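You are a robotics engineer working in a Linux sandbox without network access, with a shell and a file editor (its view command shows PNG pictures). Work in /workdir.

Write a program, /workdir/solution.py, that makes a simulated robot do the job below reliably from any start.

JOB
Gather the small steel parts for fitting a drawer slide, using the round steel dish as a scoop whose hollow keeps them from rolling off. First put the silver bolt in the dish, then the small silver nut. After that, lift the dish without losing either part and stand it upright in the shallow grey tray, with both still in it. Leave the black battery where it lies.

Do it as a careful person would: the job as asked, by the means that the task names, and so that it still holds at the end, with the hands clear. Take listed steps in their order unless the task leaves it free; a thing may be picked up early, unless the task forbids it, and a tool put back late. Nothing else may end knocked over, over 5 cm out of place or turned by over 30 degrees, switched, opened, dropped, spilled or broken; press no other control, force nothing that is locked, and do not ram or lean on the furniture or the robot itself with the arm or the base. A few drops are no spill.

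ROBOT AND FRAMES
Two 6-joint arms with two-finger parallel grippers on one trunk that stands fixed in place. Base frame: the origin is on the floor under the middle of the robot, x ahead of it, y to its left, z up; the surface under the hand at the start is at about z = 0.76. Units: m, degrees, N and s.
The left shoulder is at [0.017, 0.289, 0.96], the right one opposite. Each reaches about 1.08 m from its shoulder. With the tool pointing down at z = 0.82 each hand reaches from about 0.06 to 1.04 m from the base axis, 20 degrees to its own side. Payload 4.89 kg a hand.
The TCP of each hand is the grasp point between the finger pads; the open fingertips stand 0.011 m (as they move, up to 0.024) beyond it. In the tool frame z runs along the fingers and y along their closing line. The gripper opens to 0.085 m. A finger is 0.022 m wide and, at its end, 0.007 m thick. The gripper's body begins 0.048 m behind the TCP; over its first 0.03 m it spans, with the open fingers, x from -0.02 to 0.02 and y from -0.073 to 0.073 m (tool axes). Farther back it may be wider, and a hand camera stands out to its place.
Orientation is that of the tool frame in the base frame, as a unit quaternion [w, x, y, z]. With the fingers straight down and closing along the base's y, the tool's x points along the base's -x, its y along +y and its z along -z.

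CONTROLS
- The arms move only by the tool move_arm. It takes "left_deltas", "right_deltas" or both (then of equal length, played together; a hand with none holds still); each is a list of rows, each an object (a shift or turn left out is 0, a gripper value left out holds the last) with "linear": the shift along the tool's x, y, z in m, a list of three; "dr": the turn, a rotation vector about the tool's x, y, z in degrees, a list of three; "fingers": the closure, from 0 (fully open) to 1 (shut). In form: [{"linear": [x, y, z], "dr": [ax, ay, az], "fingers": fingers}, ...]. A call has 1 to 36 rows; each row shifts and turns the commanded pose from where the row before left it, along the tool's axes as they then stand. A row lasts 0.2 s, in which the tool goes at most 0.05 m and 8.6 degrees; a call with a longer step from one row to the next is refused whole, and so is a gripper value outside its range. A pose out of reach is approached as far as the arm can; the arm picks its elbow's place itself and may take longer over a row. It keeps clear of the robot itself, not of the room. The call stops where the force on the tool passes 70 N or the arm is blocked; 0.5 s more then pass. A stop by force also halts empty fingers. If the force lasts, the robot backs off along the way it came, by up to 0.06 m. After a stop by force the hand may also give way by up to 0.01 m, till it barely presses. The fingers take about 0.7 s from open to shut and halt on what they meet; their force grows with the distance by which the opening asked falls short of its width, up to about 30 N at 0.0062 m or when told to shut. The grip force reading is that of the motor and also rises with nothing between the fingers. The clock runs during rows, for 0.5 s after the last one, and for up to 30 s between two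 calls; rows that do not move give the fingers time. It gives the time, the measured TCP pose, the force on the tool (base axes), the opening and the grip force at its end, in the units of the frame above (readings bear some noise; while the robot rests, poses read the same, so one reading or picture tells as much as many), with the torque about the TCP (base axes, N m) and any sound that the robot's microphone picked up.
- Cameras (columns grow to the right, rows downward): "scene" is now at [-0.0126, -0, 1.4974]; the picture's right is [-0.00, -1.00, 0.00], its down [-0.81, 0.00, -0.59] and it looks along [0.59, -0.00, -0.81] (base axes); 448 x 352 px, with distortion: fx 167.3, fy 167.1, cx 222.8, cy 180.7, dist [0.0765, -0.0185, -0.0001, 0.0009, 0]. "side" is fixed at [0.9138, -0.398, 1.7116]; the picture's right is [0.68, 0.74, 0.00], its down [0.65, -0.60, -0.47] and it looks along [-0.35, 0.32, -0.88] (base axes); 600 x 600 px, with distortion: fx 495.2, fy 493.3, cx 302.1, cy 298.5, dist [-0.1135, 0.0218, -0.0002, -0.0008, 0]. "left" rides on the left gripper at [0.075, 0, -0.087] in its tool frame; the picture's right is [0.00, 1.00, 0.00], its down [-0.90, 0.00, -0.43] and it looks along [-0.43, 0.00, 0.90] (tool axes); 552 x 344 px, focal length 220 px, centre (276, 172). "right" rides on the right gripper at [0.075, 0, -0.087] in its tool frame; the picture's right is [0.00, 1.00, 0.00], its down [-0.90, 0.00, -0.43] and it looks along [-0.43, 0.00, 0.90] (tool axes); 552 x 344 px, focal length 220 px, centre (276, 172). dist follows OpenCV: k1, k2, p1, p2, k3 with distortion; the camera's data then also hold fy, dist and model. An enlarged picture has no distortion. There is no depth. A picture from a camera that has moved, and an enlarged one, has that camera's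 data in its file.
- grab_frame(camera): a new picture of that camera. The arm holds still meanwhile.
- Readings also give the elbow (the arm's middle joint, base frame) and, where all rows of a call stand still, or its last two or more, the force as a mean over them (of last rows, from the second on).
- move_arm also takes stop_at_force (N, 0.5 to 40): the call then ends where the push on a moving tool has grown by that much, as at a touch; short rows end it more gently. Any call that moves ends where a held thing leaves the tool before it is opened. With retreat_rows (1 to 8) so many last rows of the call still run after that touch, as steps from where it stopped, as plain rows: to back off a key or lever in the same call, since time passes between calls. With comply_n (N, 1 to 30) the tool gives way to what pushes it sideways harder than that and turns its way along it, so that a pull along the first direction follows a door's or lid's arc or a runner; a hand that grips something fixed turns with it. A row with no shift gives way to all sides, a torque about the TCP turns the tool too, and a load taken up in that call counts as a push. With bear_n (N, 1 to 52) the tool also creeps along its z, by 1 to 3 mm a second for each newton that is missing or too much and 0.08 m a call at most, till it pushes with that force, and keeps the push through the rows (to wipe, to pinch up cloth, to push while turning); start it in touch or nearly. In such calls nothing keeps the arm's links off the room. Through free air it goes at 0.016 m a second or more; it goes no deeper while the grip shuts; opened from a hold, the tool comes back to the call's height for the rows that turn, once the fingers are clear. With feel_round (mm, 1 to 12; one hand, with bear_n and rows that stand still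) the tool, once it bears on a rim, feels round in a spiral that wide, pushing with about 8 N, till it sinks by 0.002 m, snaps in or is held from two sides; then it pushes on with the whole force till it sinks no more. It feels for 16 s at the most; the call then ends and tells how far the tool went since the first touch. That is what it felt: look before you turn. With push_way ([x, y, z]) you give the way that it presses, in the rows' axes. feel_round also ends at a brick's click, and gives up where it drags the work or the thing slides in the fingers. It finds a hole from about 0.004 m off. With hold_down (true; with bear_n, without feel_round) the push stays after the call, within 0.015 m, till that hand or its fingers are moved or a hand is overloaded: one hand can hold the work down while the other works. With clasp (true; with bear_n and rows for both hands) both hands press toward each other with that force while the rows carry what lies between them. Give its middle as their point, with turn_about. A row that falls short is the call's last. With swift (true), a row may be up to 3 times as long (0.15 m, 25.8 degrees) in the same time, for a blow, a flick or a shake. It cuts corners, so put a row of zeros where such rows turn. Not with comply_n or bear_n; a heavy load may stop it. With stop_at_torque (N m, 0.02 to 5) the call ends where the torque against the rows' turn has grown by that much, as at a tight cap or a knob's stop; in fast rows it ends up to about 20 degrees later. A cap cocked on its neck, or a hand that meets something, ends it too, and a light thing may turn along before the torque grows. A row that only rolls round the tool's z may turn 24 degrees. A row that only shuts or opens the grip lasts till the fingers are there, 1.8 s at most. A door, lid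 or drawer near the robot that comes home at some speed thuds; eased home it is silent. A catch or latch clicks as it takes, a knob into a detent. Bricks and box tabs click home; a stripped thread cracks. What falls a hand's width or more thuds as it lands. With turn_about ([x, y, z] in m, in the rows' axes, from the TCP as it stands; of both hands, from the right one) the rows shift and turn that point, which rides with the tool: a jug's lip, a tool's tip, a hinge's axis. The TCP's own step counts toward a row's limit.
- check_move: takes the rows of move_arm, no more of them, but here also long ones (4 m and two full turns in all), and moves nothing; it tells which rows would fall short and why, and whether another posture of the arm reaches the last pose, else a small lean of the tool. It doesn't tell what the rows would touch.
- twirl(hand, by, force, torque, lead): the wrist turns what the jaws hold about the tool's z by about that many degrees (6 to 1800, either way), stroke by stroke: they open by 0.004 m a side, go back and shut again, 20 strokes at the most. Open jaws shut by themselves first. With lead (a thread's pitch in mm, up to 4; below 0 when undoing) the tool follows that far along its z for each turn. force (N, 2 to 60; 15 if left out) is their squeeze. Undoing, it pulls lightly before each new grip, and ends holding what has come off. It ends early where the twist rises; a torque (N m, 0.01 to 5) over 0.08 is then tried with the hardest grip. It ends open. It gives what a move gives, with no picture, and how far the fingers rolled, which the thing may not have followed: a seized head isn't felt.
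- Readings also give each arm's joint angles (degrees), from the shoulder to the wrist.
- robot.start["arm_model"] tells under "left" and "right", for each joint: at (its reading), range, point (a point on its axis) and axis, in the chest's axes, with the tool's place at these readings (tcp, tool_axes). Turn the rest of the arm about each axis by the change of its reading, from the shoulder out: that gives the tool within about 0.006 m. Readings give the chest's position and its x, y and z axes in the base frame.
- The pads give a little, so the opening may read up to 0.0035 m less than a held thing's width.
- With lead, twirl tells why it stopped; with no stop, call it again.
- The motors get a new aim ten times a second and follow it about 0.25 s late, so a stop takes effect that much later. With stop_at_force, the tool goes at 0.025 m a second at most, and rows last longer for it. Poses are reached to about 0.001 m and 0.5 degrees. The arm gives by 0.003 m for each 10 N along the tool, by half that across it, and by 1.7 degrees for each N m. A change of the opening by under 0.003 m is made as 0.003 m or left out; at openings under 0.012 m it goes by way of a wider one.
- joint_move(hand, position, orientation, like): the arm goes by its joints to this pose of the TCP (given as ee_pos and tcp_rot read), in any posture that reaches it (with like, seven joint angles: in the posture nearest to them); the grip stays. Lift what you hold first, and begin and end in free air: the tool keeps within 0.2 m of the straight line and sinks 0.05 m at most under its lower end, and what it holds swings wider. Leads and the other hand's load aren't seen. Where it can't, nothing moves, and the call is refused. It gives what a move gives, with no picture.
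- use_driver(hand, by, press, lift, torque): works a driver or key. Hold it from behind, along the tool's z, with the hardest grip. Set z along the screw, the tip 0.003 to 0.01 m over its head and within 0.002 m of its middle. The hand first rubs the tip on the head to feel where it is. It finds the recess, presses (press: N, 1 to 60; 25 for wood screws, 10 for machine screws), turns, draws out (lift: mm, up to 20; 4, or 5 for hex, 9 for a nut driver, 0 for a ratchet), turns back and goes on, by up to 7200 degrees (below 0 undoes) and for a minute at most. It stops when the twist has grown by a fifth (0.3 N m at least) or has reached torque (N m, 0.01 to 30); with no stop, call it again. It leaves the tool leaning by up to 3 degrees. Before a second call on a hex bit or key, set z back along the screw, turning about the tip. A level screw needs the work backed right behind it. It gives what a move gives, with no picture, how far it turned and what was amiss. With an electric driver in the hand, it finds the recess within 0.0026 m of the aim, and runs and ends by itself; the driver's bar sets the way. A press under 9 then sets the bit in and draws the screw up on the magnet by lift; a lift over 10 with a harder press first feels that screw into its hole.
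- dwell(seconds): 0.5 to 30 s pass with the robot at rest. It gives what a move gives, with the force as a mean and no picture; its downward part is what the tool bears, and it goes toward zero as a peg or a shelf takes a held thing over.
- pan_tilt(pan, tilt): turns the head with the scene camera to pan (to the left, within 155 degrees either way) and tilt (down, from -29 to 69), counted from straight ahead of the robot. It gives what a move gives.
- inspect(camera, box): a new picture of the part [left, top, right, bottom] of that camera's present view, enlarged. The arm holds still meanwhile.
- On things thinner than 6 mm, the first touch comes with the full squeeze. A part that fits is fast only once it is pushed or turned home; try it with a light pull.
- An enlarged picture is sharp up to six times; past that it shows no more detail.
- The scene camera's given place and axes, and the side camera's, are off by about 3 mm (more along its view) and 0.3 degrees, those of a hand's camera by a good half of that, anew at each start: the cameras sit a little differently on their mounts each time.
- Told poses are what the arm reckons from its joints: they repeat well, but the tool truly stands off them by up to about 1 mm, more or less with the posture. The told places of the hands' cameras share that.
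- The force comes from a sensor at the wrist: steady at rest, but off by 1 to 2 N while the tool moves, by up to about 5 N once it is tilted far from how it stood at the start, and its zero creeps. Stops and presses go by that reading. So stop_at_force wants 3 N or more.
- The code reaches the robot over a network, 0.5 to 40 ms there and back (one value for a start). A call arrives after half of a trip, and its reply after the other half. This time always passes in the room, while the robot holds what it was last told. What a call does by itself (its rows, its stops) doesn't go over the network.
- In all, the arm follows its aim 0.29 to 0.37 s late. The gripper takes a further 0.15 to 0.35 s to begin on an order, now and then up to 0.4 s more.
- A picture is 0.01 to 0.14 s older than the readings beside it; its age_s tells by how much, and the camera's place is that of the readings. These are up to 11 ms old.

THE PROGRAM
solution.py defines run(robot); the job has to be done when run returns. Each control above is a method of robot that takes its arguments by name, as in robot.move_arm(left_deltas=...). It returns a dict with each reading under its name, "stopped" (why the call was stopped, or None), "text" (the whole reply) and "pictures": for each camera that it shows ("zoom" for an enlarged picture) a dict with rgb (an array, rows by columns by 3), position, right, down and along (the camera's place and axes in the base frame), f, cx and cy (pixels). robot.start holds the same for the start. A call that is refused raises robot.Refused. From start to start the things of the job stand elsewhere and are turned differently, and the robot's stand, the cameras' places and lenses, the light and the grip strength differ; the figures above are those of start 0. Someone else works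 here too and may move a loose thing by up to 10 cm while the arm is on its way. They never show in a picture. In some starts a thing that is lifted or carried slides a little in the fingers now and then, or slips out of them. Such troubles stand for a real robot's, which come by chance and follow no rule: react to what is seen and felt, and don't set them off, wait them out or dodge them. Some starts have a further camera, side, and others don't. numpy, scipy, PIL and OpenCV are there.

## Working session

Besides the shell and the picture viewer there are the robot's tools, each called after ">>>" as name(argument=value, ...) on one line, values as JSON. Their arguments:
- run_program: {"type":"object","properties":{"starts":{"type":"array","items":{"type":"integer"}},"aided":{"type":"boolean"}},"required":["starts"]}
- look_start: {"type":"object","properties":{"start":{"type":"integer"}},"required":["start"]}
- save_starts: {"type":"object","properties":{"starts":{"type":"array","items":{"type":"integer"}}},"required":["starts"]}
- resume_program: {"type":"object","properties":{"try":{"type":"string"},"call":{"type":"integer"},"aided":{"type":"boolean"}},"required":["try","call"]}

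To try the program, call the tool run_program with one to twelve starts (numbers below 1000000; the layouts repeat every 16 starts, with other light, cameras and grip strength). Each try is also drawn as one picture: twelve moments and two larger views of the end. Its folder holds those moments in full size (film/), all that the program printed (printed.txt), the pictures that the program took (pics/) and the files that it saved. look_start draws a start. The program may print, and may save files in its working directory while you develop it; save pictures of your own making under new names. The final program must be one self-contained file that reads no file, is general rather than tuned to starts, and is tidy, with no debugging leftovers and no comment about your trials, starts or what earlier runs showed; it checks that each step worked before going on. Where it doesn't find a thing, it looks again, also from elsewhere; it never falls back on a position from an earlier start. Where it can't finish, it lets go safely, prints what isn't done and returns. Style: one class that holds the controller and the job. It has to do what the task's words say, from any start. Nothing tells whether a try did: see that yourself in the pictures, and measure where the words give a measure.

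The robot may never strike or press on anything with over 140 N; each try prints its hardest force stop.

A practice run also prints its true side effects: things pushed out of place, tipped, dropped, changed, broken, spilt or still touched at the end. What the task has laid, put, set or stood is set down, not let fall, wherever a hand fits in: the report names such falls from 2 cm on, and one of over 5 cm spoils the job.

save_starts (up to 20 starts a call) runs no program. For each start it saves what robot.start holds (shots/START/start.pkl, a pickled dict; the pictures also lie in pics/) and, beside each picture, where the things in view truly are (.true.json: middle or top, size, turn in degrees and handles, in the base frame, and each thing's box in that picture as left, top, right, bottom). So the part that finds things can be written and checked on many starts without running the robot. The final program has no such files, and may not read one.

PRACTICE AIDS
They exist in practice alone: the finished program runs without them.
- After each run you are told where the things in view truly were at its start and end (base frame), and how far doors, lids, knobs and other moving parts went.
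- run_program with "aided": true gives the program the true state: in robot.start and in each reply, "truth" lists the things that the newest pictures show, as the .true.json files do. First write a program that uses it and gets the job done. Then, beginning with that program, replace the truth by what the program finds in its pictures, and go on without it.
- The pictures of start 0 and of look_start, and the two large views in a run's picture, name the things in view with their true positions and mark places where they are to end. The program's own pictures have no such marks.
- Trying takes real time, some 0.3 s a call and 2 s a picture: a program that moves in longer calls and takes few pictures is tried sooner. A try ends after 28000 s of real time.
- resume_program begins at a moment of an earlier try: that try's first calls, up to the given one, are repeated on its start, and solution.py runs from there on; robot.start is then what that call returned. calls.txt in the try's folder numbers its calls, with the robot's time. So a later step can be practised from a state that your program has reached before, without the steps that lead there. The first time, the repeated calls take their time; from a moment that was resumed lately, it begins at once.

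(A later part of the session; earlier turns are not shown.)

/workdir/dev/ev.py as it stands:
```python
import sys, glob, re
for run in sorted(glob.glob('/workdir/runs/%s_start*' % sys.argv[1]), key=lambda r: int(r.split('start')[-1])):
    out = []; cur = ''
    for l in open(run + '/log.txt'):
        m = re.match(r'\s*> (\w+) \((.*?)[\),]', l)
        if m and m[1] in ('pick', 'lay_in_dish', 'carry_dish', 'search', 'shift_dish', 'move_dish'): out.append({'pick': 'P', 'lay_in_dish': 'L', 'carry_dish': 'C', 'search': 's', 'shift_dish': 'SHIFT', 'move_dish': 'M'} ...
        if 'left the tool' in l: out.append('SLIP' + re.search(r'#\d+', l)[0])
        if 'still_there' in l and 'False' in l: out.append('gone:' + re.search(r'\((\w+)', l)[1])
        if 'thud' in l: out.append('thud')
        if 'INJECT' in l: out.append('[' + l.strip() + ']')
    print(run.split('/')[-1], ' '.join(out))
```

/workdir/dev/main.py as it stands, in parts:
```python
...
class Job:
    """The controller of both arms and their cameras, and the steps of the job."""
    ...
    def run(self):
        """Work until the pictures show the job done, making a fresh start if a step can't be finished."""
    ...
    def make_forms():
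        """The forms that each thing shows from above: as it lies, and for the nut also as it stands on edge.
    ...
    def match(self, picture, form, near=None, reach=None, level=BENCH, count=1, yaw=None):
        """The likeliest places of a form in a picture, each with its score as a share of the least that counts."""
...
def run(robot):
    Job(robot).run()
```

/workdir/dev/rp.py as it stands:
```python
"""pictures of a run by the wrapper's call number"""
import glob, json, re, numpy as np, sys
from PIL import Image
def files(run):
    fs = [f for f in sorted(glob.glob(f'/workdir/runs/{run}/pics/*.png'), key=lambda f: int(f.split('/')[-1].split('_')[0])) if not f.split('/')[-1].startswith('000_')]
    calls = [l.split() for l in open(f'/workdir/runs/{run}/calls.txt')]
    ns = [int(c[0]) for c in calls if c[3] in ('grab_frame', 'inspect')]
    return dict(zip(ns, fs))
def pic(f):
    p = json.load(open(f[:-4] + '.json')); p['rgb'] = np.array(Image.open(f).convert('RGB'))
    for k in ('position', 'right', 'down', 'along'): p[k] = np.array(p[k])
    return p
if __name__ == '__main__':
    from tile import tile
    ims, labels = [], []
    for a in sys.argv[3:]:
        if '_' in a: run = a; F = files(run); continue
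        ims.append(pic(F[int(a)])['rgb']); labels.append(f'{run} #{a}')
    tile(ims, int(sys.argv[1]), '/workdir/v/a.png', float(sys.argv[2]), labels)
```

>>> run_program(starts=[0,1,2,3,4,5,7,8,9,10,13,15], aided=true)

```text
start 0: the program ran to its end; ended at 162 s after 145 calls; force stops 0; side effects: none; picture: runs/013_start0/film.png
truly, at the start (base frame, m): bolt middle [0.58, -0.262, 0.769], turned -144.0 degrees; steel dish middle [0.743, -0.215, 0.784], turned -171.0 degrees; nut middle [0.647, -0.382, 0.764], turned 150.0 degrees; bench tray top [0.694, 0.336, 0.763], turned -54.0 degrees; old tape strip middle [0.623, -0.485, 0.763]; battery middle [0.834, -0.03, 0.767], turned -90.0 degrees; bench tray middle [0.694, 0.336, 0.771], turned -54.0 degrees
truly, at the end (base frame, m): bolt middle [0.688, 0.344, 0.773], turned -160.0 degrees; steel dish middle [0.692, 0.333, 0.787], turned -174.0 degrees; nut middle [0.7, 0.318, 0.775], turned -60.0 degrees; bench tray top [0.694, 0.336, 0.763], turned -54.0 degrees
Done: the dish stands in the tray with the bolt and the nut in it.

start 1: the program ran to its end; ended at 136 s after 113 calls; force stops 0; side effects: p bolt was dropped, not set down; bolt was let fall 5 cm into its place; picture: runs/013_start1/film.png
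truly, at the start (base frame, m): bolt middle [0.55, -0.427, 0.769], turned -12.0 degrees; steel dish middle [0.452, -0.134, 0.784], turned -84.0 degrees; nut middle [0.79, -0.149, 0.764], turned 11.0 degrees; bench tray top [0.596, 0.168, 0.763], turned -71.0 degrees; old tape strip middle [0.673, -0.535, 0.763]; bench tray middle [0.596, 0.168, 0.771], turned -71.0 degrees; battery middle [0.78, -0.199, 0.767], turned -90.0 degrees
truly, at the end (base frame, m): bolt middle [0.594, 0.178, 0.773], turned 57.0 degrees; steel dish middle [0.592, 0.169, 0.787], turned -143.0 degrees; nut middle [0.612, 0.166, 0.775], turned -19.0 degrees; bench tray top [0.596, 0.168, 0.763], turned -71.0 degrees
Done: the dish stands in the tray with the bolt and the nut in it.

start 2: the program ran to its end; ended at 169 s after 135 calls; force stops 0; side effects: p nut was dropped, not set down; nut was let fall 5 cm into its place; picture: runs/013_start2/film.png
truly, at the start (base frame, m): bolt middle [0.39, -0.129, 0.769], turned 73.0 degrees; steel dish middle [0.533, 0.005, 0.784], turned -32.0 degrees; nut middle [0.544, -0.295, 0.764], turned 85.0 degrees; bench tray top [0.668, 0.411, 0.763], turned 170.0 degrees; bench tray middle [0.668, 0.411, 0.771], turned 170.0 degrees; battery middle [0.66, -0.03, 0.767], turned -90.0 degrees; old tape strip middle [0.623, -0.485, 0.763]
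truly, at the end (base frame, m): bolt middle [0.658, 0.407, 0.774], turned 74.0 degrees; steel dish middle [0.666, 0.407, 0.787], turned -32.0 degrees; nut middle [0.671, 0.373, 0.771], turned -61.0 degrees; bench tray top [0.668, 0.411, 0.763], turned 170.0 degrees
Done: the dish stands in the tray with the bolt and the nut in it.

start 3: the program ran to its end; ended at 152 s after 145 calls; force stops 0; side effects: none; picture: runs/013_start3/film.png
truly, at the start (base frame, m): bolt middle [0.338, -0.138, 0.769], turned 117.0 degrees; steel dish middle [0.485, -0.01, 0.784], turned 38.0 degrees; nut middle [0.625, -0.172, 0.764], turned -48.0 degrees; bench tray top [0.411, 0.254, 0.763], turned 132.0 degrees; battery middle [0.605, -0.03, 0.767], turned -90.0 degrees; bench tray middle [0.411, 0.254, 0.771], turned 132.0 degrees; old tape strip middle [0.573, -0.485, 0.763]
truly, at the end (base frame, m): bolt middle [0.411, 0.264, 0.776], turned 177.0 degrees; steel dish middle [0.411, 0.256, 0.787], turned 39.0 degrees; nut middle [0.409, 0.237, 0.771], turned 88.0 degrees; bench tray top [0.411, 0.254, 0.763], turned 132.0 degrees
Done: the dish stands in the tray with the bolt and the nut in it.

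start 4: the program ran to its end; ended at 183 s after 176 calls; force stops 0; side effects: none; picture: runs/013_start4/film.png
truly, at the start (base frame, m): bolt middle [0.361, 0.117, 0.769], turned -51.0 degrees; steel dish middle [0.422, -0.09, 0.784], turned 79.0 degrees; nut middle [0.77, -0.144, 0.764], turned -82.0 degrees; bench tray top [0.455, 0.339, 0.763], turned 147.0 degrees; bench tray middle [0.455, 0.339, 0.771], turned 147.0 degrees; battery middle [0.68, 0.069, 0.767], turned -90.0 degrees
truly, at the end (base frame, m): bolt middle [0.461, 0.343, 0.773], turned -160.0 degrees; steel dish middle [0.454, 0.337, 0.787], turned 67.0 degrees; nut middle [0.46, 0.319, 0.771], turned 171.0 degrees; bench tray top [0.455, 0.339, 0.763], turned 147.0 degrees
Done: the dish stands in the tray with the bolt and the nut in it.

start 5: the program ran to its end; ended at 791 s after 770 calls; force stops 0; side effects: p nut was dropped, not set down; nut was let fall 6 cm into its place; picture: runs/013_start5/film.png
truly, at the start (base frame, m): bolt middle [0.359, -0.24, 0.769], turned -117.0 degrees; steel dish middle [0.55, -0.12, 0.784], turned -70.0 degrees; nut middle [0.8, -0.345, 0.764], turned 58.0 degrees; bench tray top [0.43, 0.182, 0.763], turned -67.0 degrees; battery middle [0.68, -0.091, 0.767], turned -90.0 degrees; bench tray middle [0.43, 0.182, 0.771], turned -67.0 degrees; old tape strip middle [0.573, -0.435, 0.763]
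truly, at the end (base frame, m): bolt middle [0.578, -0.033, 0.773], turned -82.0 degrees; steel dish middle [0.57, -0.04, 0.784], turned -70.0 degrees; nut middle [0.615, -0.086, 0.768], turned -109.0 degrees; bench tray top [0.43, 0.182, 0.763], turned -67.0 degrees; old tape strip middle [0.573, -0.435, 0.763]
Not done: the nut in the dish, the dish in the tray (the left arm fell short of its goal).

start 7: the program ran to its end; ended at 449 s after 420 calls; force stops 0; side effects: none; picture: runs/013_start7/film.png
truly, at the start (base frame, m): bolt middle [0.417, 0.034, 0.769], turned -22.0 degrees; steel dish middle [0.534, 0.2, 0.784], turned 109.0 degrees; nut middle [0.447, -0.109, 0.764], turned -31.0 degrees; bench tray top [0.854, 0.444, 0.763], turned 166.0 degrees; bench tray middle [0.854, 0.444, 0.771], turned 166.0 degrees; battery middle [0.73, 0.16, 0.767], turned -90.0 degrees
truly, at the end (base frame, m): bolt middle [0.862, 0.45, 0.772], turned -62.0 degrees; steel dish middle [0.856, 0.446, 0.787], turned 77.0 degrees; nut middle [0.84, 0.436, 0.771], turned -147.0 degrees; bench tray top [0.854, 0.444, 0.763], turned 166.0 degrees
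Done: the dish stands in the tray with the bolt and the nut in it.

start 8: the program ran to its end; ended at 167 s after 182 calls; force stops 0; side effects: none; picture: runs/013_start8/film.png
truly, at the start (base frame, m): bolt middle [0.533, -0.197, 0.769], turned 19.0 degrees; steel dish middle [0.739, -0.289, 0.784], turned -157.0 degrees; nut middle [0.394, -0.307, 0.764], turned -76.0 degrees; bench tray top [0.59, 0.055, 0.763], turned 53.0 degrees; old tape strip middle [0.623, -0.485, 0.763]; bench tray middle [0.59, 0.055, 0.771], turned 53.0 degrees; battery middle [0.73, -0.146, 0.767], turned -90.0 degrees
truly, at the end (base frame, m): bolt middle [0.592, 0.066, 0.775], turned -14.0 degrees; steel dish middle [0.591, 0.056, 0.787], turned -152.0 degrees; nut middle [0.586, 0.035, 0.775], turned 75.0 degrees; bench tray top [0.59, 0.055, 0.763], turned 53.0 degrees
Done: the dish stands in the tray with the bolt and the nut in it.

start 9: the program ran to its end; ended at 238 s after 186 calls; force stops 0; side effects: none; picture: runs/013_start9/film.png
truly, at the start (base frame, m): bolt middle [0.491, -0.381, 0.769], turned -57.0 degrees; steel dish middle [0.61, 0.033, 0.784], turned -136.0 degrees; nut middle [0.891, -0.113, 0.764], turned 155.0 degrees; bench tray top [0.803, 0.344, 0.763], turned 94.0 degrees; bench tray middle [0.803, 0.344, 0.771], turned 94.0 degrees; old tape strip middle [0.673, -0.535, 0.763]; battery middle [0.78, -0.022, 0.767], turned -90.0 degrees
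truly, at the end (base frame, m): bolt middle [0.804, 0.322, 0.772], turned -28.0 degrees; steel dish middle [0.788, 0.308, 0.787], turned -137.0 degrees; nut middle [0.798, 0.304, 0.771], turned -51.0 degrees; bench tray top [0.788, 0.309, 0.763], turned 96.0 degrees
Done: the dish stands in the tray with the bolt and the nut in it.

start 10: the program ran to its end; ended at 1765 s after 1488 calls; force stops 0; side effects: none; picture: runs/013_start10/film.png
truly, at the start (base frame, m): bolt middle [0.454, -0.379, 0.769], turned 98.0 degrees; steel dish middle [0.517, -0.041, 0.784], turned 76.0 degrees; nut middle [0.469, -0.297, 0.764], turned -72.0 degrees; bench tray top [0.745, 0.334, 0.763], turned -165.0 degrees; battery middle [0.659, -0.03, 0.767], turned -90.0 degrees; old tape strip middle [0.673, -0.485, 0.763]; bench tray middle [0.745, 0.334, 0.771], turned -165.0 degrees
truly, at the end (base frame, m): bolt middle [0.529, -0.143, 0.788], turned 57.0 degrees; steel dish middle [0.566, 0.15, 0.784], turned 75.0 degrees; nut middle [0.469, -0.297, 0.764], turned -72.0 degrees; bench tray top [0.745, 0.334, 0.763], turned -165.0 degrees
Not done: the bolt in the dish, the nut in the dish, the dish in the tray (the bolt could not be found).

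start 13: the program ran to its end; ended at 175 s after 171 calls; force stops 0; side effects: none; picture: runs/013_start13/film.png
truly, at the start (base frame, m): bolt middle [0.631, -0.49, 0.769], turned -175.0 degrees; steel dish middle [0.462, -0.406, 0.784], turned -41.0 degrees; nut middle [0.633, -0.359, 0.764], turned 142.0 degrees; bench tray top [0.629, 0.082, 0.763], turned 41.0 degrees; old tape strip middle [0.573, -0.485, 0.763]; bench tray middle [0.629, 0.082, 0.771], turned 41.0 degrees
truly, at the end (base frame, m): bolt middle [0.634, 0.081, 0.773], turned 80.0 degrees; steel dish middle [0.63, 0.081, 0.787], turned -115.0 degrees; nut middle [0.61, 0.086, 0.771], turned 165.0 degrees; bench tray top [0.629, 0.082, 0.763], turned 41.0 degrees
Done: the dish stands in the tray with the bolt and the nut in it.

start 15: the program ran to its end; ended at 162 s after 142 calls; force stops 0; side effects: nut was let fall 4 cm into its place; picture: runs/013_start15/film.png
truly, at the start (base frame, m): bolt middle [0.486, 0.064, 0.769], turned 7.0 degrees; steel dish middle [0.619, 0.157, 0.784], turned 173.0 degrees; nut middle [0.578, -0.185, 0.764], turned 141.0 degrees; bench tray top [0.876, 0.25, 0.763], turned 107.0 degrees; battery middle [0.748, -0.03, 0.767], turned -90.0 degrees; bench tray middle [0.876, 0.25, 0.771], turned 107.0 degrees; old tape strip middle [0.673, -0.485, 0.763]
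truly, at the end (base frame, m): bolt middle [0.882, 0.262, 0.774], turned 151.0 degrees; steel dish middle [0.879, 0.252, 0.787], turned 144.0 degrees; nut middle [0.891, 0.237, 0.771], turned 4.0 degrees; bench tray top [0.876, 0.25, 0.763], turned 107.0 degrees
Done: the dish stands in the tray with the bolt and the nut in it.
```

```bash
cd /workdir && python3 dev/ev.py 013 | cut -c1-600; echo; grep -v "match (" runs/013_start5/log.txt | awk '/INJECT nut/{f=1} f' | grep -v "^ *#" | cut -c1-170 | head -90
```

```text
013_start0 s:dish P:bolt L:bolt [INJECT bolt d=0.098] P:bolt s:bolt L:bolt P:nut L:nut [INJECT nut d=0.075] P:nut s:nut L:nut C:0.69
013_start1 s:dish P:bolt L:bolt [INJECT bolt d=0.060] P:nut L:nut [INJECT nut d=0.078] P:nut SHIFT:nut C:0.48 P:nut L:nut C:0.59
013_start2 s:dish P:bolt L:bolt [INJECT bolt d=0.093] P:bolt SHIFT:bolt C:0.55 P:bolt L:bolt P:nut L:nut [INJECT nut d=0.058] C:0.66
013_start3 s:dish P:bolt L:bolt [INJECT bolt d=0.061] P:bolt s:bolt L:bolt gone:dish P:nut L:nut [INJECT nut d=0.087] P:nut L:nut C:0.41
013_start4 s:dish P:bolt L:bolt [INJECT bolt d=0.079] P:bolt s:bolt L:bolt P:nut L:nut [INJECT nut d=0.068] P:nut s:nut L:nut C:0.45
013_start5 s:dish P:bolt L:bolt [INJECT bolt d=0.085] P:bolt s:bolt SHIFT:bolt C:0.57 L:bolt P:nut L:nut [INJECT nut d=0.077] P:nut s:nut s:nut s:nut s: P:nut s:nut s: P:nut s:nut s:nut
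013_start7 s:dish P:bolt L:bolt [INJECT bolt d=0.090] P:bolt s:bolt SHIFT:bolt C:0.61 L:bolt P:nut L:nut [INJECT nut d=0.091] P:nut s:nut gone:nut P:nut s:nut L:nut C:0.85
013_start8 s:dish P:bolt gone:bolt P:bolt s:bolt L:bolt [INJECT bolt d=0.072] SLIP#69 P:bolt s:bolt L:bolt P:nut L:nut [INJECT nut d=0.089] SLIP#126 P:nut s:nut L:nut C:0.59
013_start9 s:dish P:bolt L:bolt [INJECT bolt d=0.094] SLIP#65 P:bolt s:bolt L:bolt P:nut L:nut [INJECT nut d=0.074] P:nut SHIFT:nut C:0.53 P:nut L:nut C:0.80 C:0.78
013_start10 s:dish P:bolt gone:bolt P:bolt s:bolt L:bolt [INJECT bolt d=0.083] P:bolt s:bolt SHIFT:bolt C:0.53 s:bolt s: P:bolt s:bolt SHIFT:bolt C:0.49 s:bolt s: P:bolt s:bolt SHIFT:bolt C:0.56 s:bolt
013_start13 s:dish P:bolt L:bolt [INJECT bolt d=0.064] SLIP#76 P:bolt s:bolt L:bolt P:nut L:nut [INJECT nut d=0.067] P:nut s:nut L:nut C:0.62
013_start15 s:dish P:bolt L:bolt [INJECT bolt d=0.076] P:bolt s:bolt L:bolt P:nut L:nut [INJECT nut d=0.061] C:0.87

INJECT nut d=0.077
  detour ((0.8010,-0.3438), (0.6172,-0.1008), 0.070) -> None
     TRUE nut [0.617, -0.1, 0.824] 73.0 0
     TRUE nut [0.615, -0.086, 0.768] -109.0 90
> look_into_dish ()  t=339.3
  > look_at (dish)  t=339.3
  < look_at pic#325
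> pick (nut)  t=340.6
  > look_at (nut)  t=340.6
    > search ((nut), (0.6183,-0.0999))  t=342.0
    < search True
    > search ((nut), (0.5707,0.1290))  t=360.7
    < search True
    > search ((nut), (0.5704,0.1288))  t=366.8
      EXC RuntimeError('the left arm fell short of its goal')
    EXC RuntimeError('the left arm fell short of its goal')
  EXC RuntimeError('the left arm fell short of its goal')
> stand_clear ()  t=493.3
> survey ()  t=498.7
  find_wall (pic#489) -> ((0.4663,-0.5880), (0.0000,1.0000))
  > search ((), (0.6000,-0.2000)) {also:()} t=501.6
  < search True
> look_into_dish ()  t=501.6
  > look_at (dish)  t=501.6
  < look_at pic#491
> pick (nut)  t=504.0
  > look_at (nut)  t=504.0
    > search ((nut), (0.5704,0.1288))  t=506.7
      EXC RuntimeError('the left arm fell short of its goal')
    EXC RuntimeError('the left arm fell short of its goal')
  EXC RuntimeError('the left arm fell short of its goal')
> stand_clear ()  t=641.9
> survey ()  t=648.2
  find_wall (pic#621) -> ((0.4673,-0.5880), (0.0000,1.0000))
  > search ((), (0.6000,-0.2000)) {also:()} t=650.2
  < search True
> look_into_dish ()  t=650.2
  > look_at (dish)  t=650.2
  < look_at pic#623
> pick (nut)  t=652.5
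  > look_at (nut)  t=652.5
    > search ((nut), (0.5704,0.1288))  t=654.4
    < search True
    > search ((nut), (0.5555,0.1225))  t=662.8
      EXC RuntimeError('the left arm fell short of its goal')
    EXC RuntimeError('the left arm fell short of its goal')
  EXC RuntimeError('the left arm fell short of its goal')
> stand_clear ()  t=784.5
cpu 57.813918005
```

```bash
cd /workdir && awk '/> dish_stands_in_tray/{f=1} f' runs/013_start9/log.txt | cut -c1-170 | head -70
```

```text
> dish_stands_in_tray ()  t=170.2
  > look_at (tray)  t=170.2
    #151 t=173.8 r 13 rows [0.3575 -0.3586 1.1493 -0 0 -0] w 0.0851 F [-0.6, 1.1, 0.5] 
    #152 t=177.2 l 14 rows [0.8269 0.3434 1.0704 0 0 0] w 0.0847 F [0.1, 0.3, 0.0] 
    match (pic#153, tray, (0.8010,0.3442), 0.150, 0.760, 3, None) -> ((2.003, tray (0.8005,0.3440) 94))
  < look_at pic#153
< dish_stands_in_tray False
> carry_dish ((0.8005,0.3440), 0.763)  t=177.2
  plan_dish_carry ((0.8005,0.3440)) -> (left, (-60, -1), (-60, -1))
  #154 t=181.2 l 15 rows [0.4641 -0.0073 0.8459 -60 11 -20] w 0.0262 F [-0.6, 0.7, 0.2] 
  match (pic#155, dish, (0.5318,0.0305), 0.006, 0.760, 1, 0.330) -> ((1.433, dish (0.5257,0.0316) 1))
  still_there (dish) -> True
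  #156 t=184.3 l 12 rows [0.4799 0.0004 0.8052 -60 12 -20] w 0.0262 F [-0.4, 0.0, 0.0] 
  #157 t=185.7 l 1 rows [0.4799 0.0004 0.8048 -60 12 -20] w 0.0059 F [-0.6, 0.3, -0.3] 
     TRUE bolt [0.534, 0.037, 0.771] -32.0 173
     TRUE steel dish [0.532, 0.033, 0.786] -138.0 2
     TRUE nut [0.524, 0.017, 0.769] -54.0 2
  detour ((0.4799,0.0004), (0.7485,0.3140), 0.150) -> None
  #158 t=191.0 l 23 rows [0.7485 0.3147 0.8407 -60 11 -20] w 0.0056 F [-0.7, 0.1, -2.1] 
     TRUE bolt [0.802, 0.351, 0.785] -33.0 167
     TRUE steel dish [0.802, 0.347, 0.801] -137.0 7
     TRUE nut [0.792, 0.33, 0.786] -53.0 7
     TRUE steel dish [0.802, 0.347, 0.8] -137.0 7
  match (pic#159, tray, (0.8005,0.3440), 0.006, 0.760, 1, 94.381) -> ((0.964, tray (0.8023,0.3436) 94))
  still_there (tray) -> True
  #160 t=192.8 l 13 rows [0.7484 0.3145 0.8310 -60 12 -20] w 0.0056 F [-0.8, 0.7, -1.3] stopped in row 6 (left hand): the force on the tool changed by as much as w
     TRUE bolt [0.803, 0.351, 0.776] -33.0 168
     TRUE steel dish [0.802, 0.347, 0.792] -137.0 6
     TRUE nut [0.792, 0.33, 0.777] -53.0 6
  detour ((0.7484,0.3145), (0.4798,0.0006), 0.150) -> None
  #161 t=197.8 l 22 rows [0.4787 0.0009 0.8424 -60 12 -20] w 0.0053 F [-1.1, 0.4, -1.7] 
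     TRUE bolt [0.543, 0.046, 0.777] -29.0 162
     TRUE steel dish [0.53, 0.034, 0.796] -137.0 12
     TRUE nut [0.535, 0.027, 0.779] -51.0 12
     TRUE bench tray [0.788, 0.309, 0.771] 96.0 0
  #162 t=200.4 l 15 rows [0.4795 -0.0000 0.8193 -60 11 -20] w 0.0059 F [-1.1, 1.2, 1.5] stopped in row 10 (left hand): the force on the tool changed by as much as 
     TRUE bolt [0.552, 0.049, 0.769] -28.0 172
     TRUE steel dish [0.536, 0.035, 0.784] -137.0 0
     TRUE nut [0.546, 0.032, 0.768] -51.0 0
  #163 t=201.9 l 1 rows [0.4795 -0.0000 0.8193 -60 11 -20] w 0.0259 F [-1.1, 0.9, 0.4] 
  #164 t=203.3 l 4 rows [0.4570 -0.0123 0.8799 -60 11 -20] w 0.0259 F [-0.5, -0.1, -0.9] 
> look_into_dish ()  t=203.3
  > look_at (dish)  t=203.3
    #165 t=206.2 l 11 rows [0.5728 0.0303 0.9505 -0 -0 0] w 0.0851 F [0.2, -0.8, -0.4] 
    match (pic#166, dish, (0.5318,0.0305), 0.150, 0.760, 3, None) -> ((1.949, dish (0.5335,0.0354) 0), (0.213, dish (0.5929,0.1433) -1), (0.206, dish (0.5129,0.1570) 1))
  < look_at pic#166
  match (pic#167, bolt, (0.5335,0.0354), 0.045, 0.764, 3, None) -> ((1.636, bolt (0.5500,0.0471) 151), (0.502, bolt (0.5646,0.0062) 48), (1.380, bolt (0.5450,0.0495) 151)
  match (pic#167, nut, (0.5335,0.0354), 0.045, 0.764, 3, None) -> ((1.500, nut (0.5440,0.0315) 10), (0.441, nut (0.5277,0.0600) 17), (0.426, nut (0.5729,0.0375) 15))
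  match (pic#167, edge, (0.5335,0.0354), 0.045, 0.764, 3, None) -> ((0.696, edge (0.5423,0.0317) 154), (0.886, edge (0.5280,0.0612) 60), (0.540, edge (0.5591,0.0028) 42))
> dish_stands_in_tray ()  t=206.2
  > look_at (tray)  t=206.2
    #168 t=209.3 l 11 rows [0.8251 0.3450 1.0728 0 -0 0] w 0.0851 F [-0.3, -0.3, -0.2] 
    match (pic#169, tray, (0.8005,0.3440), 0.150, 0.760, 3, None) -> ((1.755, tray (0.7862,0.3098) 96), (0.581, tray (0.7673,0.5058) 96))
    #170 t=210.5 l 1 rows [0.8125 0.3098 1.0692 -0 0 -1] w 0.0851 F [0.2, 0.9, -0.2] 
    match (pic#171, tray, (0.7862,0.3098), 0.150, 0.760, 3, None) -> ((1.951, tray (0.7862,0.3087) 96))
  < look_at pic#171
< dish_stands_in_tray False
> carry_dish ((0.7862,0.3087), 0.763)  t=210.5
  plan_dish_carry ((0.7862,0.3087)) -> (left, (-60, -1), (-60, -1))
  #172 t=214.2 l 14 rows [0.4668 -0.0056 0.8485 -60 11 -20] w 0.0259 F [-0.7, 0.9, 0.2] 
  match (pic#173, dish, (0.5335,0.0354), 0.006, 0.760, 1, 0.497) -> ((1.519, dish (0.5318,0.0360) 1))
  still_there (dish) -> True
  #174 t=217.4 l 12 rows [0.4814 0.0062 0.8052 -60 12 -20] w 0.0259 F [-0.8, -0.3, 0.3] 
  #175 t=218.8 l 1 rows [0.4814 0.0062 0.8050 -60 12 -20] w 0.0056 F [-0.8, -0.1, 0.4] 
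     TRUE bolt [0.552, 0.049, 0.771] -28.0 173
     TRUE steel dish [0.536, 0.035, 0.785] -137.0 1
     TRUE nut [0.546, 0.031, 0.769] -51.0 1
  detour ((0.4814,0.0062), (0.7343,0.2788), 0.150) -> None
  #176 t=223.7 l 21 rows [0.7329 0.2794 0.8407 -60 12 -20] w 0.0056 F [-0.8, -0.6, -1.5] 
     TRUE bolt [0.803, 0.323, 0.806] -28.0 173
```

```bash
cd /workdir && awk '/INJECT bolt/{f=1} f' runs/013_start10/log.txt | cut -c1-210 | head -24; echo; awk '/INJECT nut/{f=1} f' runs/013_start5/log.txt | cut -c1-210 | grep -v "^ *#" | head -24; echo; awk '/INJECT bolt/{f=1} f' runs/013_start5/log.txt | cut -c1-190 | grep -v "^ *#" | head -16
```

```text
INJECT bolt d=0.083
  detour ((0.4781,-0.4253), (0.5073,-0.1214), 0.070) -> None
  #68 t=67.5 r 16 rows [0.5073 -0.1221 0.8448 -78 0 -0] w 0.0096 F [0.5, -0.6, 0.2] 
     TRUE bolt [0.508, -0.126, 0.828] 101.0 1
  #69 t=68.9 r 1 rows [0.5074 -0.1216 0.8453 -78 0 -0] w 0.0301 F [-0.1, -0.7, 0.8] 
     TRUE bolt [0.526, -0.144, 0.789] 151.0 89
  #70 t=70.3 r 1 rows [0.5074 -0.1216 0.8453 -78 0 -0] w 0.0 F [0.1, -0.8, 0.8] 
     TRUE bolt [0.529, -0.143, 0.788] 57.0 94
  #71 t=71.3 r 2 rows [0.5075 -0.1220 0.8801 -78 0 -0] w 0.0 F [0.3, -0.9, 0.0] 
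> look_into_dish ()  t=71.3
  > look_at (dish)  t=71.3
    #72 t=73.9 r 10 rows [0.5560 -0.0386 0.9505 0 0 0] w 0.0848 F [-0.8, -1.0, 0.5] 
    match (pic#73, dish, (0.5153,-0.0385), 0.150, 0.760, 3, None) -> ((2.013, dish (0.5154,-0.0383) 1), (0.242, dish (0.5022,0.0840) -0), (0.210, dish (0.6324,-0.0654) 0))
  < look_at pic#73
  match (pic#74, bolt, (0.5154,-0.0383), 0.045, 0.764, 3, None) -> ((0.603, bolt (0.5255,-0.0807) 7), (0.443, bolt (0.5084,0.0029) 182), (0.397, bolt (0.5572,-0.0418) 281))
  match (pic#74, nut, (0.5154,-0.0383), 0.045, 0.764, 3, None) -> ((0.399, nut (0.5260,-0.0367) 32), (0.254, nut (0.5069,-0.0430) 17), (0.207, nut (0.4929,-0.0529) 31))
  match (pic#74, edge, (0.5154,-0.0383), 0.045, 0.764, 3, None) -> ((0.438, edge (0.5482,-0.0632) 59), (0.414, edge (0.5392,-0.0735) 40), (0.427, edge (0.5243,-0.0375) -0))
> pick (bolt)  t=73.9
  > look_at (bolt)  t=73.9
    #75 t=75.3 r 3 rows [0.5524 -0.1212 0.9123 0 -0 -0] w 0.0848 F [-0.5, -0.4, 0.6] 
    match (pic#77, bolt, (0.5074,-0.1216), 0.030, 0.760, 3, None) -> ((0.530, bolt (0.5369,-0.1241) 97), (0.517, bolt (0.5011,-0.1227) 78))
    > search ((bolt), (0.5074,-0.1216))  t=75.3
      #78 t=76.8 r 4 rows [0.5190 -0.1102 1.0500 0 -0 -0] w 0.0848 F [-0.5, -0.4, 0.2] 
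      match (pic#80, bolt, None, None, 0.760, 3, None) -> ((0.533, bolt (0.5534,-0.1217) 110), (0.464, bolt (0.5579,-0.0390) 288), (0.539, bolt (0.5110,-0.1264) 83))

INJECT nut d=0.077
  detour ((0.8010,-0.3438), (0.6172,-0.1008), 0.070) -> None
     TRUE nut [0.617, -0.1, 0.824] 73.0 0
     TRUE nut [0.615, -0.086, 0.768] -109.0 90
> look_into_dish ()  t=339.3
  > look_at (dish)  t=339.3
    match (pic#325, dish, (0.5705,-0.0390), 0.150, 0.760, 3, None) -> ((2.017, dish (0.5702,-0.0393) 0), (0.278, dish (0.5114,0.1081) -5), (0.201, dish (0.6435,0.0544) 1))
  < look_at pic#325
  match (pic#326, bolt, (0.5702,-0.0393), 0.045, 0.764, 3, None) -> ((2.087, bolt (0.5781,-0.0329) 100), (0.521, bolt (0.5822,-0.0815) 7), (0.564, bolt (0.5698,0.0056) 101))
  match (pic#326, nut, (0.5702,-0.0393), 0.045, 0.764, 3, None) -> ((0.388, nut (0.5822,-0.0614) 3), (0.369, nut (0.5748,-0.0136) 47), (0.264, nut (0.5769,-0.0011) 4))
  match (pic#326, edge, (0.5702,-0.0393), 0.045, 0.764, 3, None) -> ((0.800, edge (0.5807,-0.0553) 100), (0.646, edge (0.5745,-0.0066) 12), (0.521, edge (0.5773,-0.0383) 106))
> pick (nut)  t=340.6
  > look_at (nut)  t=340.6
    match (pic#329, nut, (0.6183,-0.0999), 0.030, 0.760, 3, None) -> ((0.315, nut (0.6018,-0.1013) 43), (0.305, nut (0.6381,-0.0770) 3), (0.300, nut (0.6137,-0.1081) 33))
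    match (pic#329, edge, (0.6183,-0.0999), 0.030, 0.760, 3, None) -> ((0.866, edge (0.5892,-0.1065) 16), (0.866, edge (0.5965,-0.1038) 22), (0.667, edge (0.5989,-0.0875) 28))
    > search ((nut), (0.6183,-0.0999))  t=342.0
      match (pic#332, nut, None, None, 0.760, 3, None) -> ((0.543, nut (0.5731,-0.0047) 33), (0.528, nut (0.6830,-0.1166) 2), (0.522, nut (0.6828,-0.0744) 2))
      match (pic#332, edge, None, None, 0.760, 3, None) -> ((1.041, edge (0.5826,-0.0566) 98), (0.794, edge (0.6768,-0.0985) 2), (0.639, edge (0.6812,-0.1167) -0))
      match (pic#333, nut, None, None, 0.760, 3, None) -> ((0.476, nut (0.6831,-0.1166) -1), (0.537, nut (0.6832,-0.0743) 10), (0.369, nut (0.6815,-0.0887) 2))
      match (pic#333, edge, None, None, 0.760, 3, None) -> ((0.783, edge (0.6801,-0.0986) 2), (0.771, edge (0.6800,-0.1168) 1), (0.596, edge (0.6801,-0.0711) -0))
      match (pic#336, nut, None, None, 0.760, 3, None) -> ((0.679, nut (0.4821,-0.0353) 3), (0.359, nut (0.5652,-0.2142) 15), (0.312, nut (0.5341,-0.1402) 2))
      match (pic#336, edge, None, None, 0.760, 3, None) -> ((0.712, edge (0.4812,-0.0370) 83), (0.485, edge (0.5529,-0.0872) 157), (0.650, edge (0.5294,-0.0009) 58))
      match (pic#339, nut, None, None, 0.760, 3, None) -> ((0.611, nut (0.5963,0.1563) 21), (0.554, nut (0.6404,0.1657) 33), (0.385, nut (0.5788,0.1300) 26))
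      match (pic#339, edge, None, None, 0.760, 3, None) -> ((0.677, edge (0.5484,0.1171) 22), (0.311, edge (0.5892,0.0151) 162), (0.689, edge (0.5734,0.1277) 22))

INJECT bolt d=0.085
  detour ((0.3604,-0.2401), (0.4786,-0.1648), 0.070) -> None
     TRUE bolt [0.477, -0.165, 0.83] -117.0 1
     TRUE bolt [0.491, -0.123, 0.769] -81.0 0
     TRUE steel dish [0.551, -0.12, 0.784] -70.0 0
> look_into_dish ()  t=52.7
  > look_at (dish)  t=52.7
    match (pic#61, dish, (0.5501,-0.1193), 0.150, 0.760, 3, None) -> ((1.928, dish (0.5512,-0.1189) 1), (0.331, dish (0.5197,0.0014) 0), (0.236, dish (0.5719,-0.2148) 0))
  < look_at pic#61
  match (pic#62, bolt, (0.5512,-0.1189), 0.045, 0.764, 3, None) -> ((0.604, bolt (0.5685,-0.1583) 16), (0.517, bolt (0.5329,-0.1582) 161), (0.474, bolt (0.5937,-0.1252) 271))
  match (pic#62, nut, (0.5512,-0.1189), 0.045, 0.764, 3, None) -> ((0.222, nut (0.5352,-0.0782) 29), (0.174, nut (0.5808,-0.1421) -0), (0.199, nut (0.5489,-0.0752) 4))
  match (pic#62, edge, (0.5512,-0.1189), 0.045, 0.764, 3, None) -> ((0.365, edge (0.5487,-0.0767) 2), (0.349, edge (0.5844,-0.1461) 57), (0.320, edge (0.5610,-0.1533) 17))
> pick (bolt)  t=55.0
  > look_at (bolt)  t=55.0
    match (pic#65, bolt, (0.4775,-0.1642), 0.030, 0.760, 3, None) -> ((0.801, bolt (0.4923,-0.1341) 282), (0.362, bolt (0.4937,-0.1765) 42), (0.249, bolt (0.4593,-0.1507) 13))
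    > search ((bolt), (0.4775,-0.1642))  t=56.4
```

```bash
cd /workdir && grep -n "examine\|0.030, 0.760" runs/013_start5/log.txt | awk -F: '$1>430' | grep "edge, " | grep -v "((0\.[0-8]" | cut -c1-200 | head; cd dev; python3 rp.py 4 0.62 013_start10 73 76 77 79 013_start5 325 328 329 331 64 65 013_start9 155 159
```

```text
550:      match (pic#511, edge, (0.5396,0.1152), 0.030, 0.760, 3, None) -> ((0.968, edge (0.5554,0.1224) 21), (0.835, edge (0.5456,0.1173) 24), (0.853, edge (0.5664,0.1270) 24))
702:      match (pic#640, edge, (0.5570,0.1229), 0.030, 0.760, 3, None) -> ((0.992, edge (0.5741,0.1305) 22), (0.842, edge (0.5471,0.1178) 23), (0.766, edge (0.5595,0.1232) 23))
705:      match (pic#643, edge, (0.5390,0.1152), 0.030, 0.760, 3, None) -> ((1.010, edge (0.5555,0.1225) 22), (0.837, edge (0.5454,0.1173) 24), (0.714, edge (0.5239,0.1080) 24))
709:    match (pic#646, edge, (0.5555,0.1225), 0.030, 0.760, 3, None) -> ((0.913, edge (0.5707,0.1290) 23), (0.807, edge (0.5513,0.1197) 23), (0.770, edge (0.5380,0.1140) 23))
724:      match (pic#659, edge, (0.5380,0.1147), 0.030, 0.760, 3, None) -> ((0.966, edge (0.5547,0.1221) 22), (0.823, edge (0.5449,0.1169) 24), (0.778, edge (0.5169,0.1049) 23))
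```

View /workdir/v/a.png

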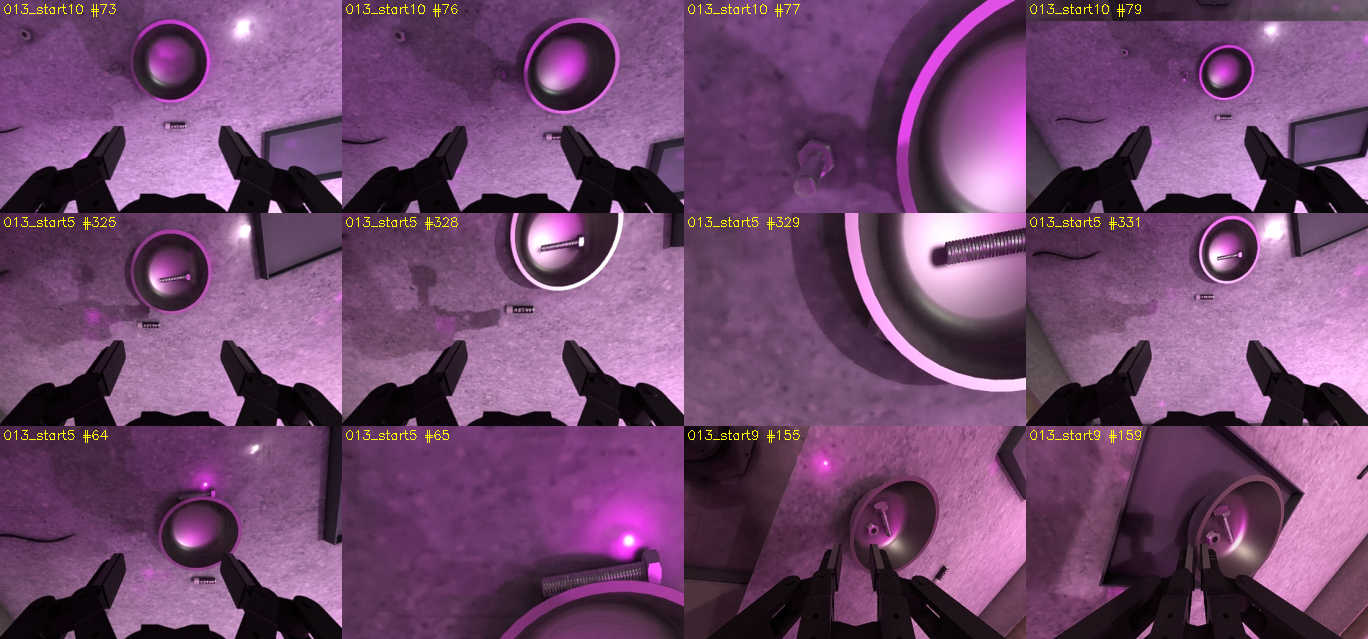

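```bash
cd /workdir && grep -B3 "EXC RuntimeError('the left arm fell" runs/013_start5/log.txt | grep "#" | cut -c1-200; grep -h "fell short" runs/013_*/log.txt | sort | uniq -c; cd dev && cat > t7.py <<'EOF'
import sys, glob, json, numpy as np, collections, pickle
sys.path.insert(0, '/workdir/dev')
from main import *
import rp
from multiprocessing import Pool
J = Job.__new__(Job); J.forms = Job.make_forms()
base = J.forms['nut'][1]
def line(start, end, height, weight=1.0):
    count = int(abs(end - start) / 0.0005) + 1
    points = start + (end - start) * (np.arange(count) + 0.5) / count
    normal = -weight * ((end - start) / abs(end - start)) ** 2
    return np.array([points, np.full(count, normal), np.full(count, height)])
def oblong(x, y, h, w=1.0):
    c = x * np.array([1, -1, -1, 1]) + 1j * y * np.array([1, 1, -1, -1])
    return np.hstack([line(a, b, h, w) for a, b in zip(c, np.roll(c, -1))])
def form(edges):
    layer = np.hstack(edges); layer[1] /= abs(layer[1]).sum()
    return dict(base, layers=[layer], outline=layer[0][::4], least=1.0)
core = [oblong(0.0095, 0.004, 0.010), oblong(0.0045, 0.004, 0.016, 2)]
ext = lambda w: [line(sx * 0.012 + 1j * y, sx * 0.018 + 1j * y, 0.010, -w) for sx in (1, -1) for y in (-0.004, 0.004)]
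V = {'old': form(core), 'e1': form(core + ext(1)), 'e2': form(core + ext(2))}
def job(run):
    r = run.split('/')[-1]; files = rp.files(r); out = []
    ms = [json.loads(l) for l in open(run + '/matches.jsonl')]
    ms = [m for m in ms if m['name'] == 'edge' and m['who'] != ['still_there'] and 'nut' in m['truth']]
    for m in ms:
        c, yaw, tilt = m['truth']['nut']; true = complex(c[0], c[1]); onedge = 60 < tilt < 120
        best = max([x[0] for x in m['res']] + [0])
        if best < 0.72 and not onedge: continue
        p = rp.pic(files[m['n']]); p['opening'] = m['opening']
        near = complex(*m['near']) if m['near'] else None
        for k, f in V.items():
            for s, t in J.match(p, f, near, m['reach'], m['level'], count=3):
                d = abs(t['at'] - true)
                out.append((k, m['who'][0], 'T' if d < 0.005 and onedge else 'N' if d < 0.015 else 'F', round(s, 3), r, m['n'], np.round(t['at'], 3)))
    return out
if __name__ == '__main__':
    res = sum(Pool(2).map(job, sorted(glob.glob('/workdir/runs/01[13]_start*'))), [])
    pickle.dump(res, open('/tmp/t7.pkl', 'wb'))
    for who in ('examine', 'leads', 'look_into_dish'):
        for k in V:
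            best = collections.defaultdict(float)
            for x in res:
                if x[:3] == (k, who, 'T'): best[x[4:6]] = max(best[x[4:6]], x[3])
            print(who, k, 'T', ' '.join('%.2f' % s for s in sorted(best.values())))
            print('      F', ' '.join('%.2f' % x[3] for x in sorted([x for x in res if x[:3] == (k, who, 'F')], key=lambda x: -x[3])[:14]))
EOF
time OMP_NUM_THREADS=1 python3 t7.py
```

```text
      match (pic#484, edge, None, None, 0.760, 3, None) -> ((0.937, edge (0.2953,-0.6077) 84), (0.905, edge (0.2934,-0.6222) 83), (0.852, edge (0.2922,-0.6318) 83))
      #485 t=487.7 r 5 rows [0.3611 -0.3599 1.1498 -0 -0 -0] w 0.0851 F [0.5, -0.8, -0.6] 
      #486 t=493.3 l 30 rows [0.2876 -0.3145 0.9459 -0 -19 -19] w 0.0851 F [-0.6, 0.8, 1.1] 
      match (pic#616, edge, None, None, 0.760, 3, None) -> ((0.963, edge (0.2957,-0.6076) 83), (0.859, edge (0.2969,-0.5068) 90), (0.857, edge (0.2922,-0.6340) 82))
      #617 t=636.3 r 5 rows [0.3591 -0.3597 1.1502 0 -0 -0] w 0.0851 F [-0.2, -0.4, -0.7] 
      #618 t=641.9 l 30 rows [0.2902 -0.3228 0.9451 0 -19 -19] w 0.0851 F [-0.2, 0.8, 0.4] 
      match (pic#767, edge, None, None, 0.760, 3, None) -> ((0.965, edge (0.2956,-0.6075) 85), (0.860, edge (0.2939,-0.6214) 83), (0.862, edge (0.2926,-0.6326) 83))
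      #768 t=778.0 r 5 rows [0.3614 -0.3604 1.1498 -0 -0 -0] w 0.0851 F [0.2, -0.4, -0.5] 
      #769 t=784.5 l 30 rows [0.2890 -0.4346 0.9216 0 -21 -22] w 0.0851 F [-0.4, 0.9, 1.1] 
      3       EXC RuntimeError('the left arm fell short of its goal')
      3     EXC RuntimeError('the left arm fell short of its goal')
      3   EXC RuntimeError('the left arm fell short of its goal')
examine old T 0.49 0.56 0.57 0.60 0.61 0.62 0.63 0.65
      F 0.48 0.47 0.47 0.46 0.45 0.45 0.44 0.44 0.42 0.42 0.41 0.41 0.40 0.40
examine e1 T 0.42 0.48 0.49 0.51 0.52 0.53 0.54 0.55
      F 0.35 0.35 0.34 0.33 0.31 0.31 0.31 0.30 0.30 0.30 0.29 0.29 0.29 0.29
examine e2 T 0.37 0.43 0.44 0.44 0.44 0.46 0.47 0.48
      F 0.32 0.32 0.31 0.26 0.26 0.26 0.26 0.25 0.24 0.24 0.24 0.24 0.24 0.23
leads old T 0.38 0.53 0.57
      F 0.48 0.44 0.44 0.43 0.43 0.42 0.42 0.41 0.41 0.41 0.41 0.40 0.40 0.40
leads e1 T 0.32 0.46 0.48
      F 0.36 0.36 0.35 0.35 0.35 0.34 0.33 0.33 0.33 0.32 0.32 0.32 0.32 0.32
leads e2 T 0.28 0.41 0.42
      F 0.32 0.31 0.31 0.29 0.29 0.28 0.28 0.28 0.27 0.27 0.27 0.27 0.27 0.27
look_into_dish old T 0.47 0.53 0.54 0.56 0.58 0.59 0.63 0.67
      F 0.49 0.43 0.43 0.43 0.42 0.42 0.42 0.42 0.42 0.41 0.41 0.41 0.41 0.41
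look_into_dish e1 T 0.41 0.45 0.46 0.50 0.50 0.51 0.54 0.57
      F 0.41 0.38 0.36 0.36 0.36 0.36 0.36 0.36 0.35 0.35 0.35 0.35 0.35 0.35
look_into_dish e2 T 0.36 0.39 0.40 0.44 0.45 0.46 0.47 0.50
      F 0.36 0.35 0.32 0.32 0.32 0.31 0.31 0.31 0.31 0.31 0.31 0.31 0.30 0.30
real	0m46.676s
user	0m52.305s
sys	0m2.601s
```

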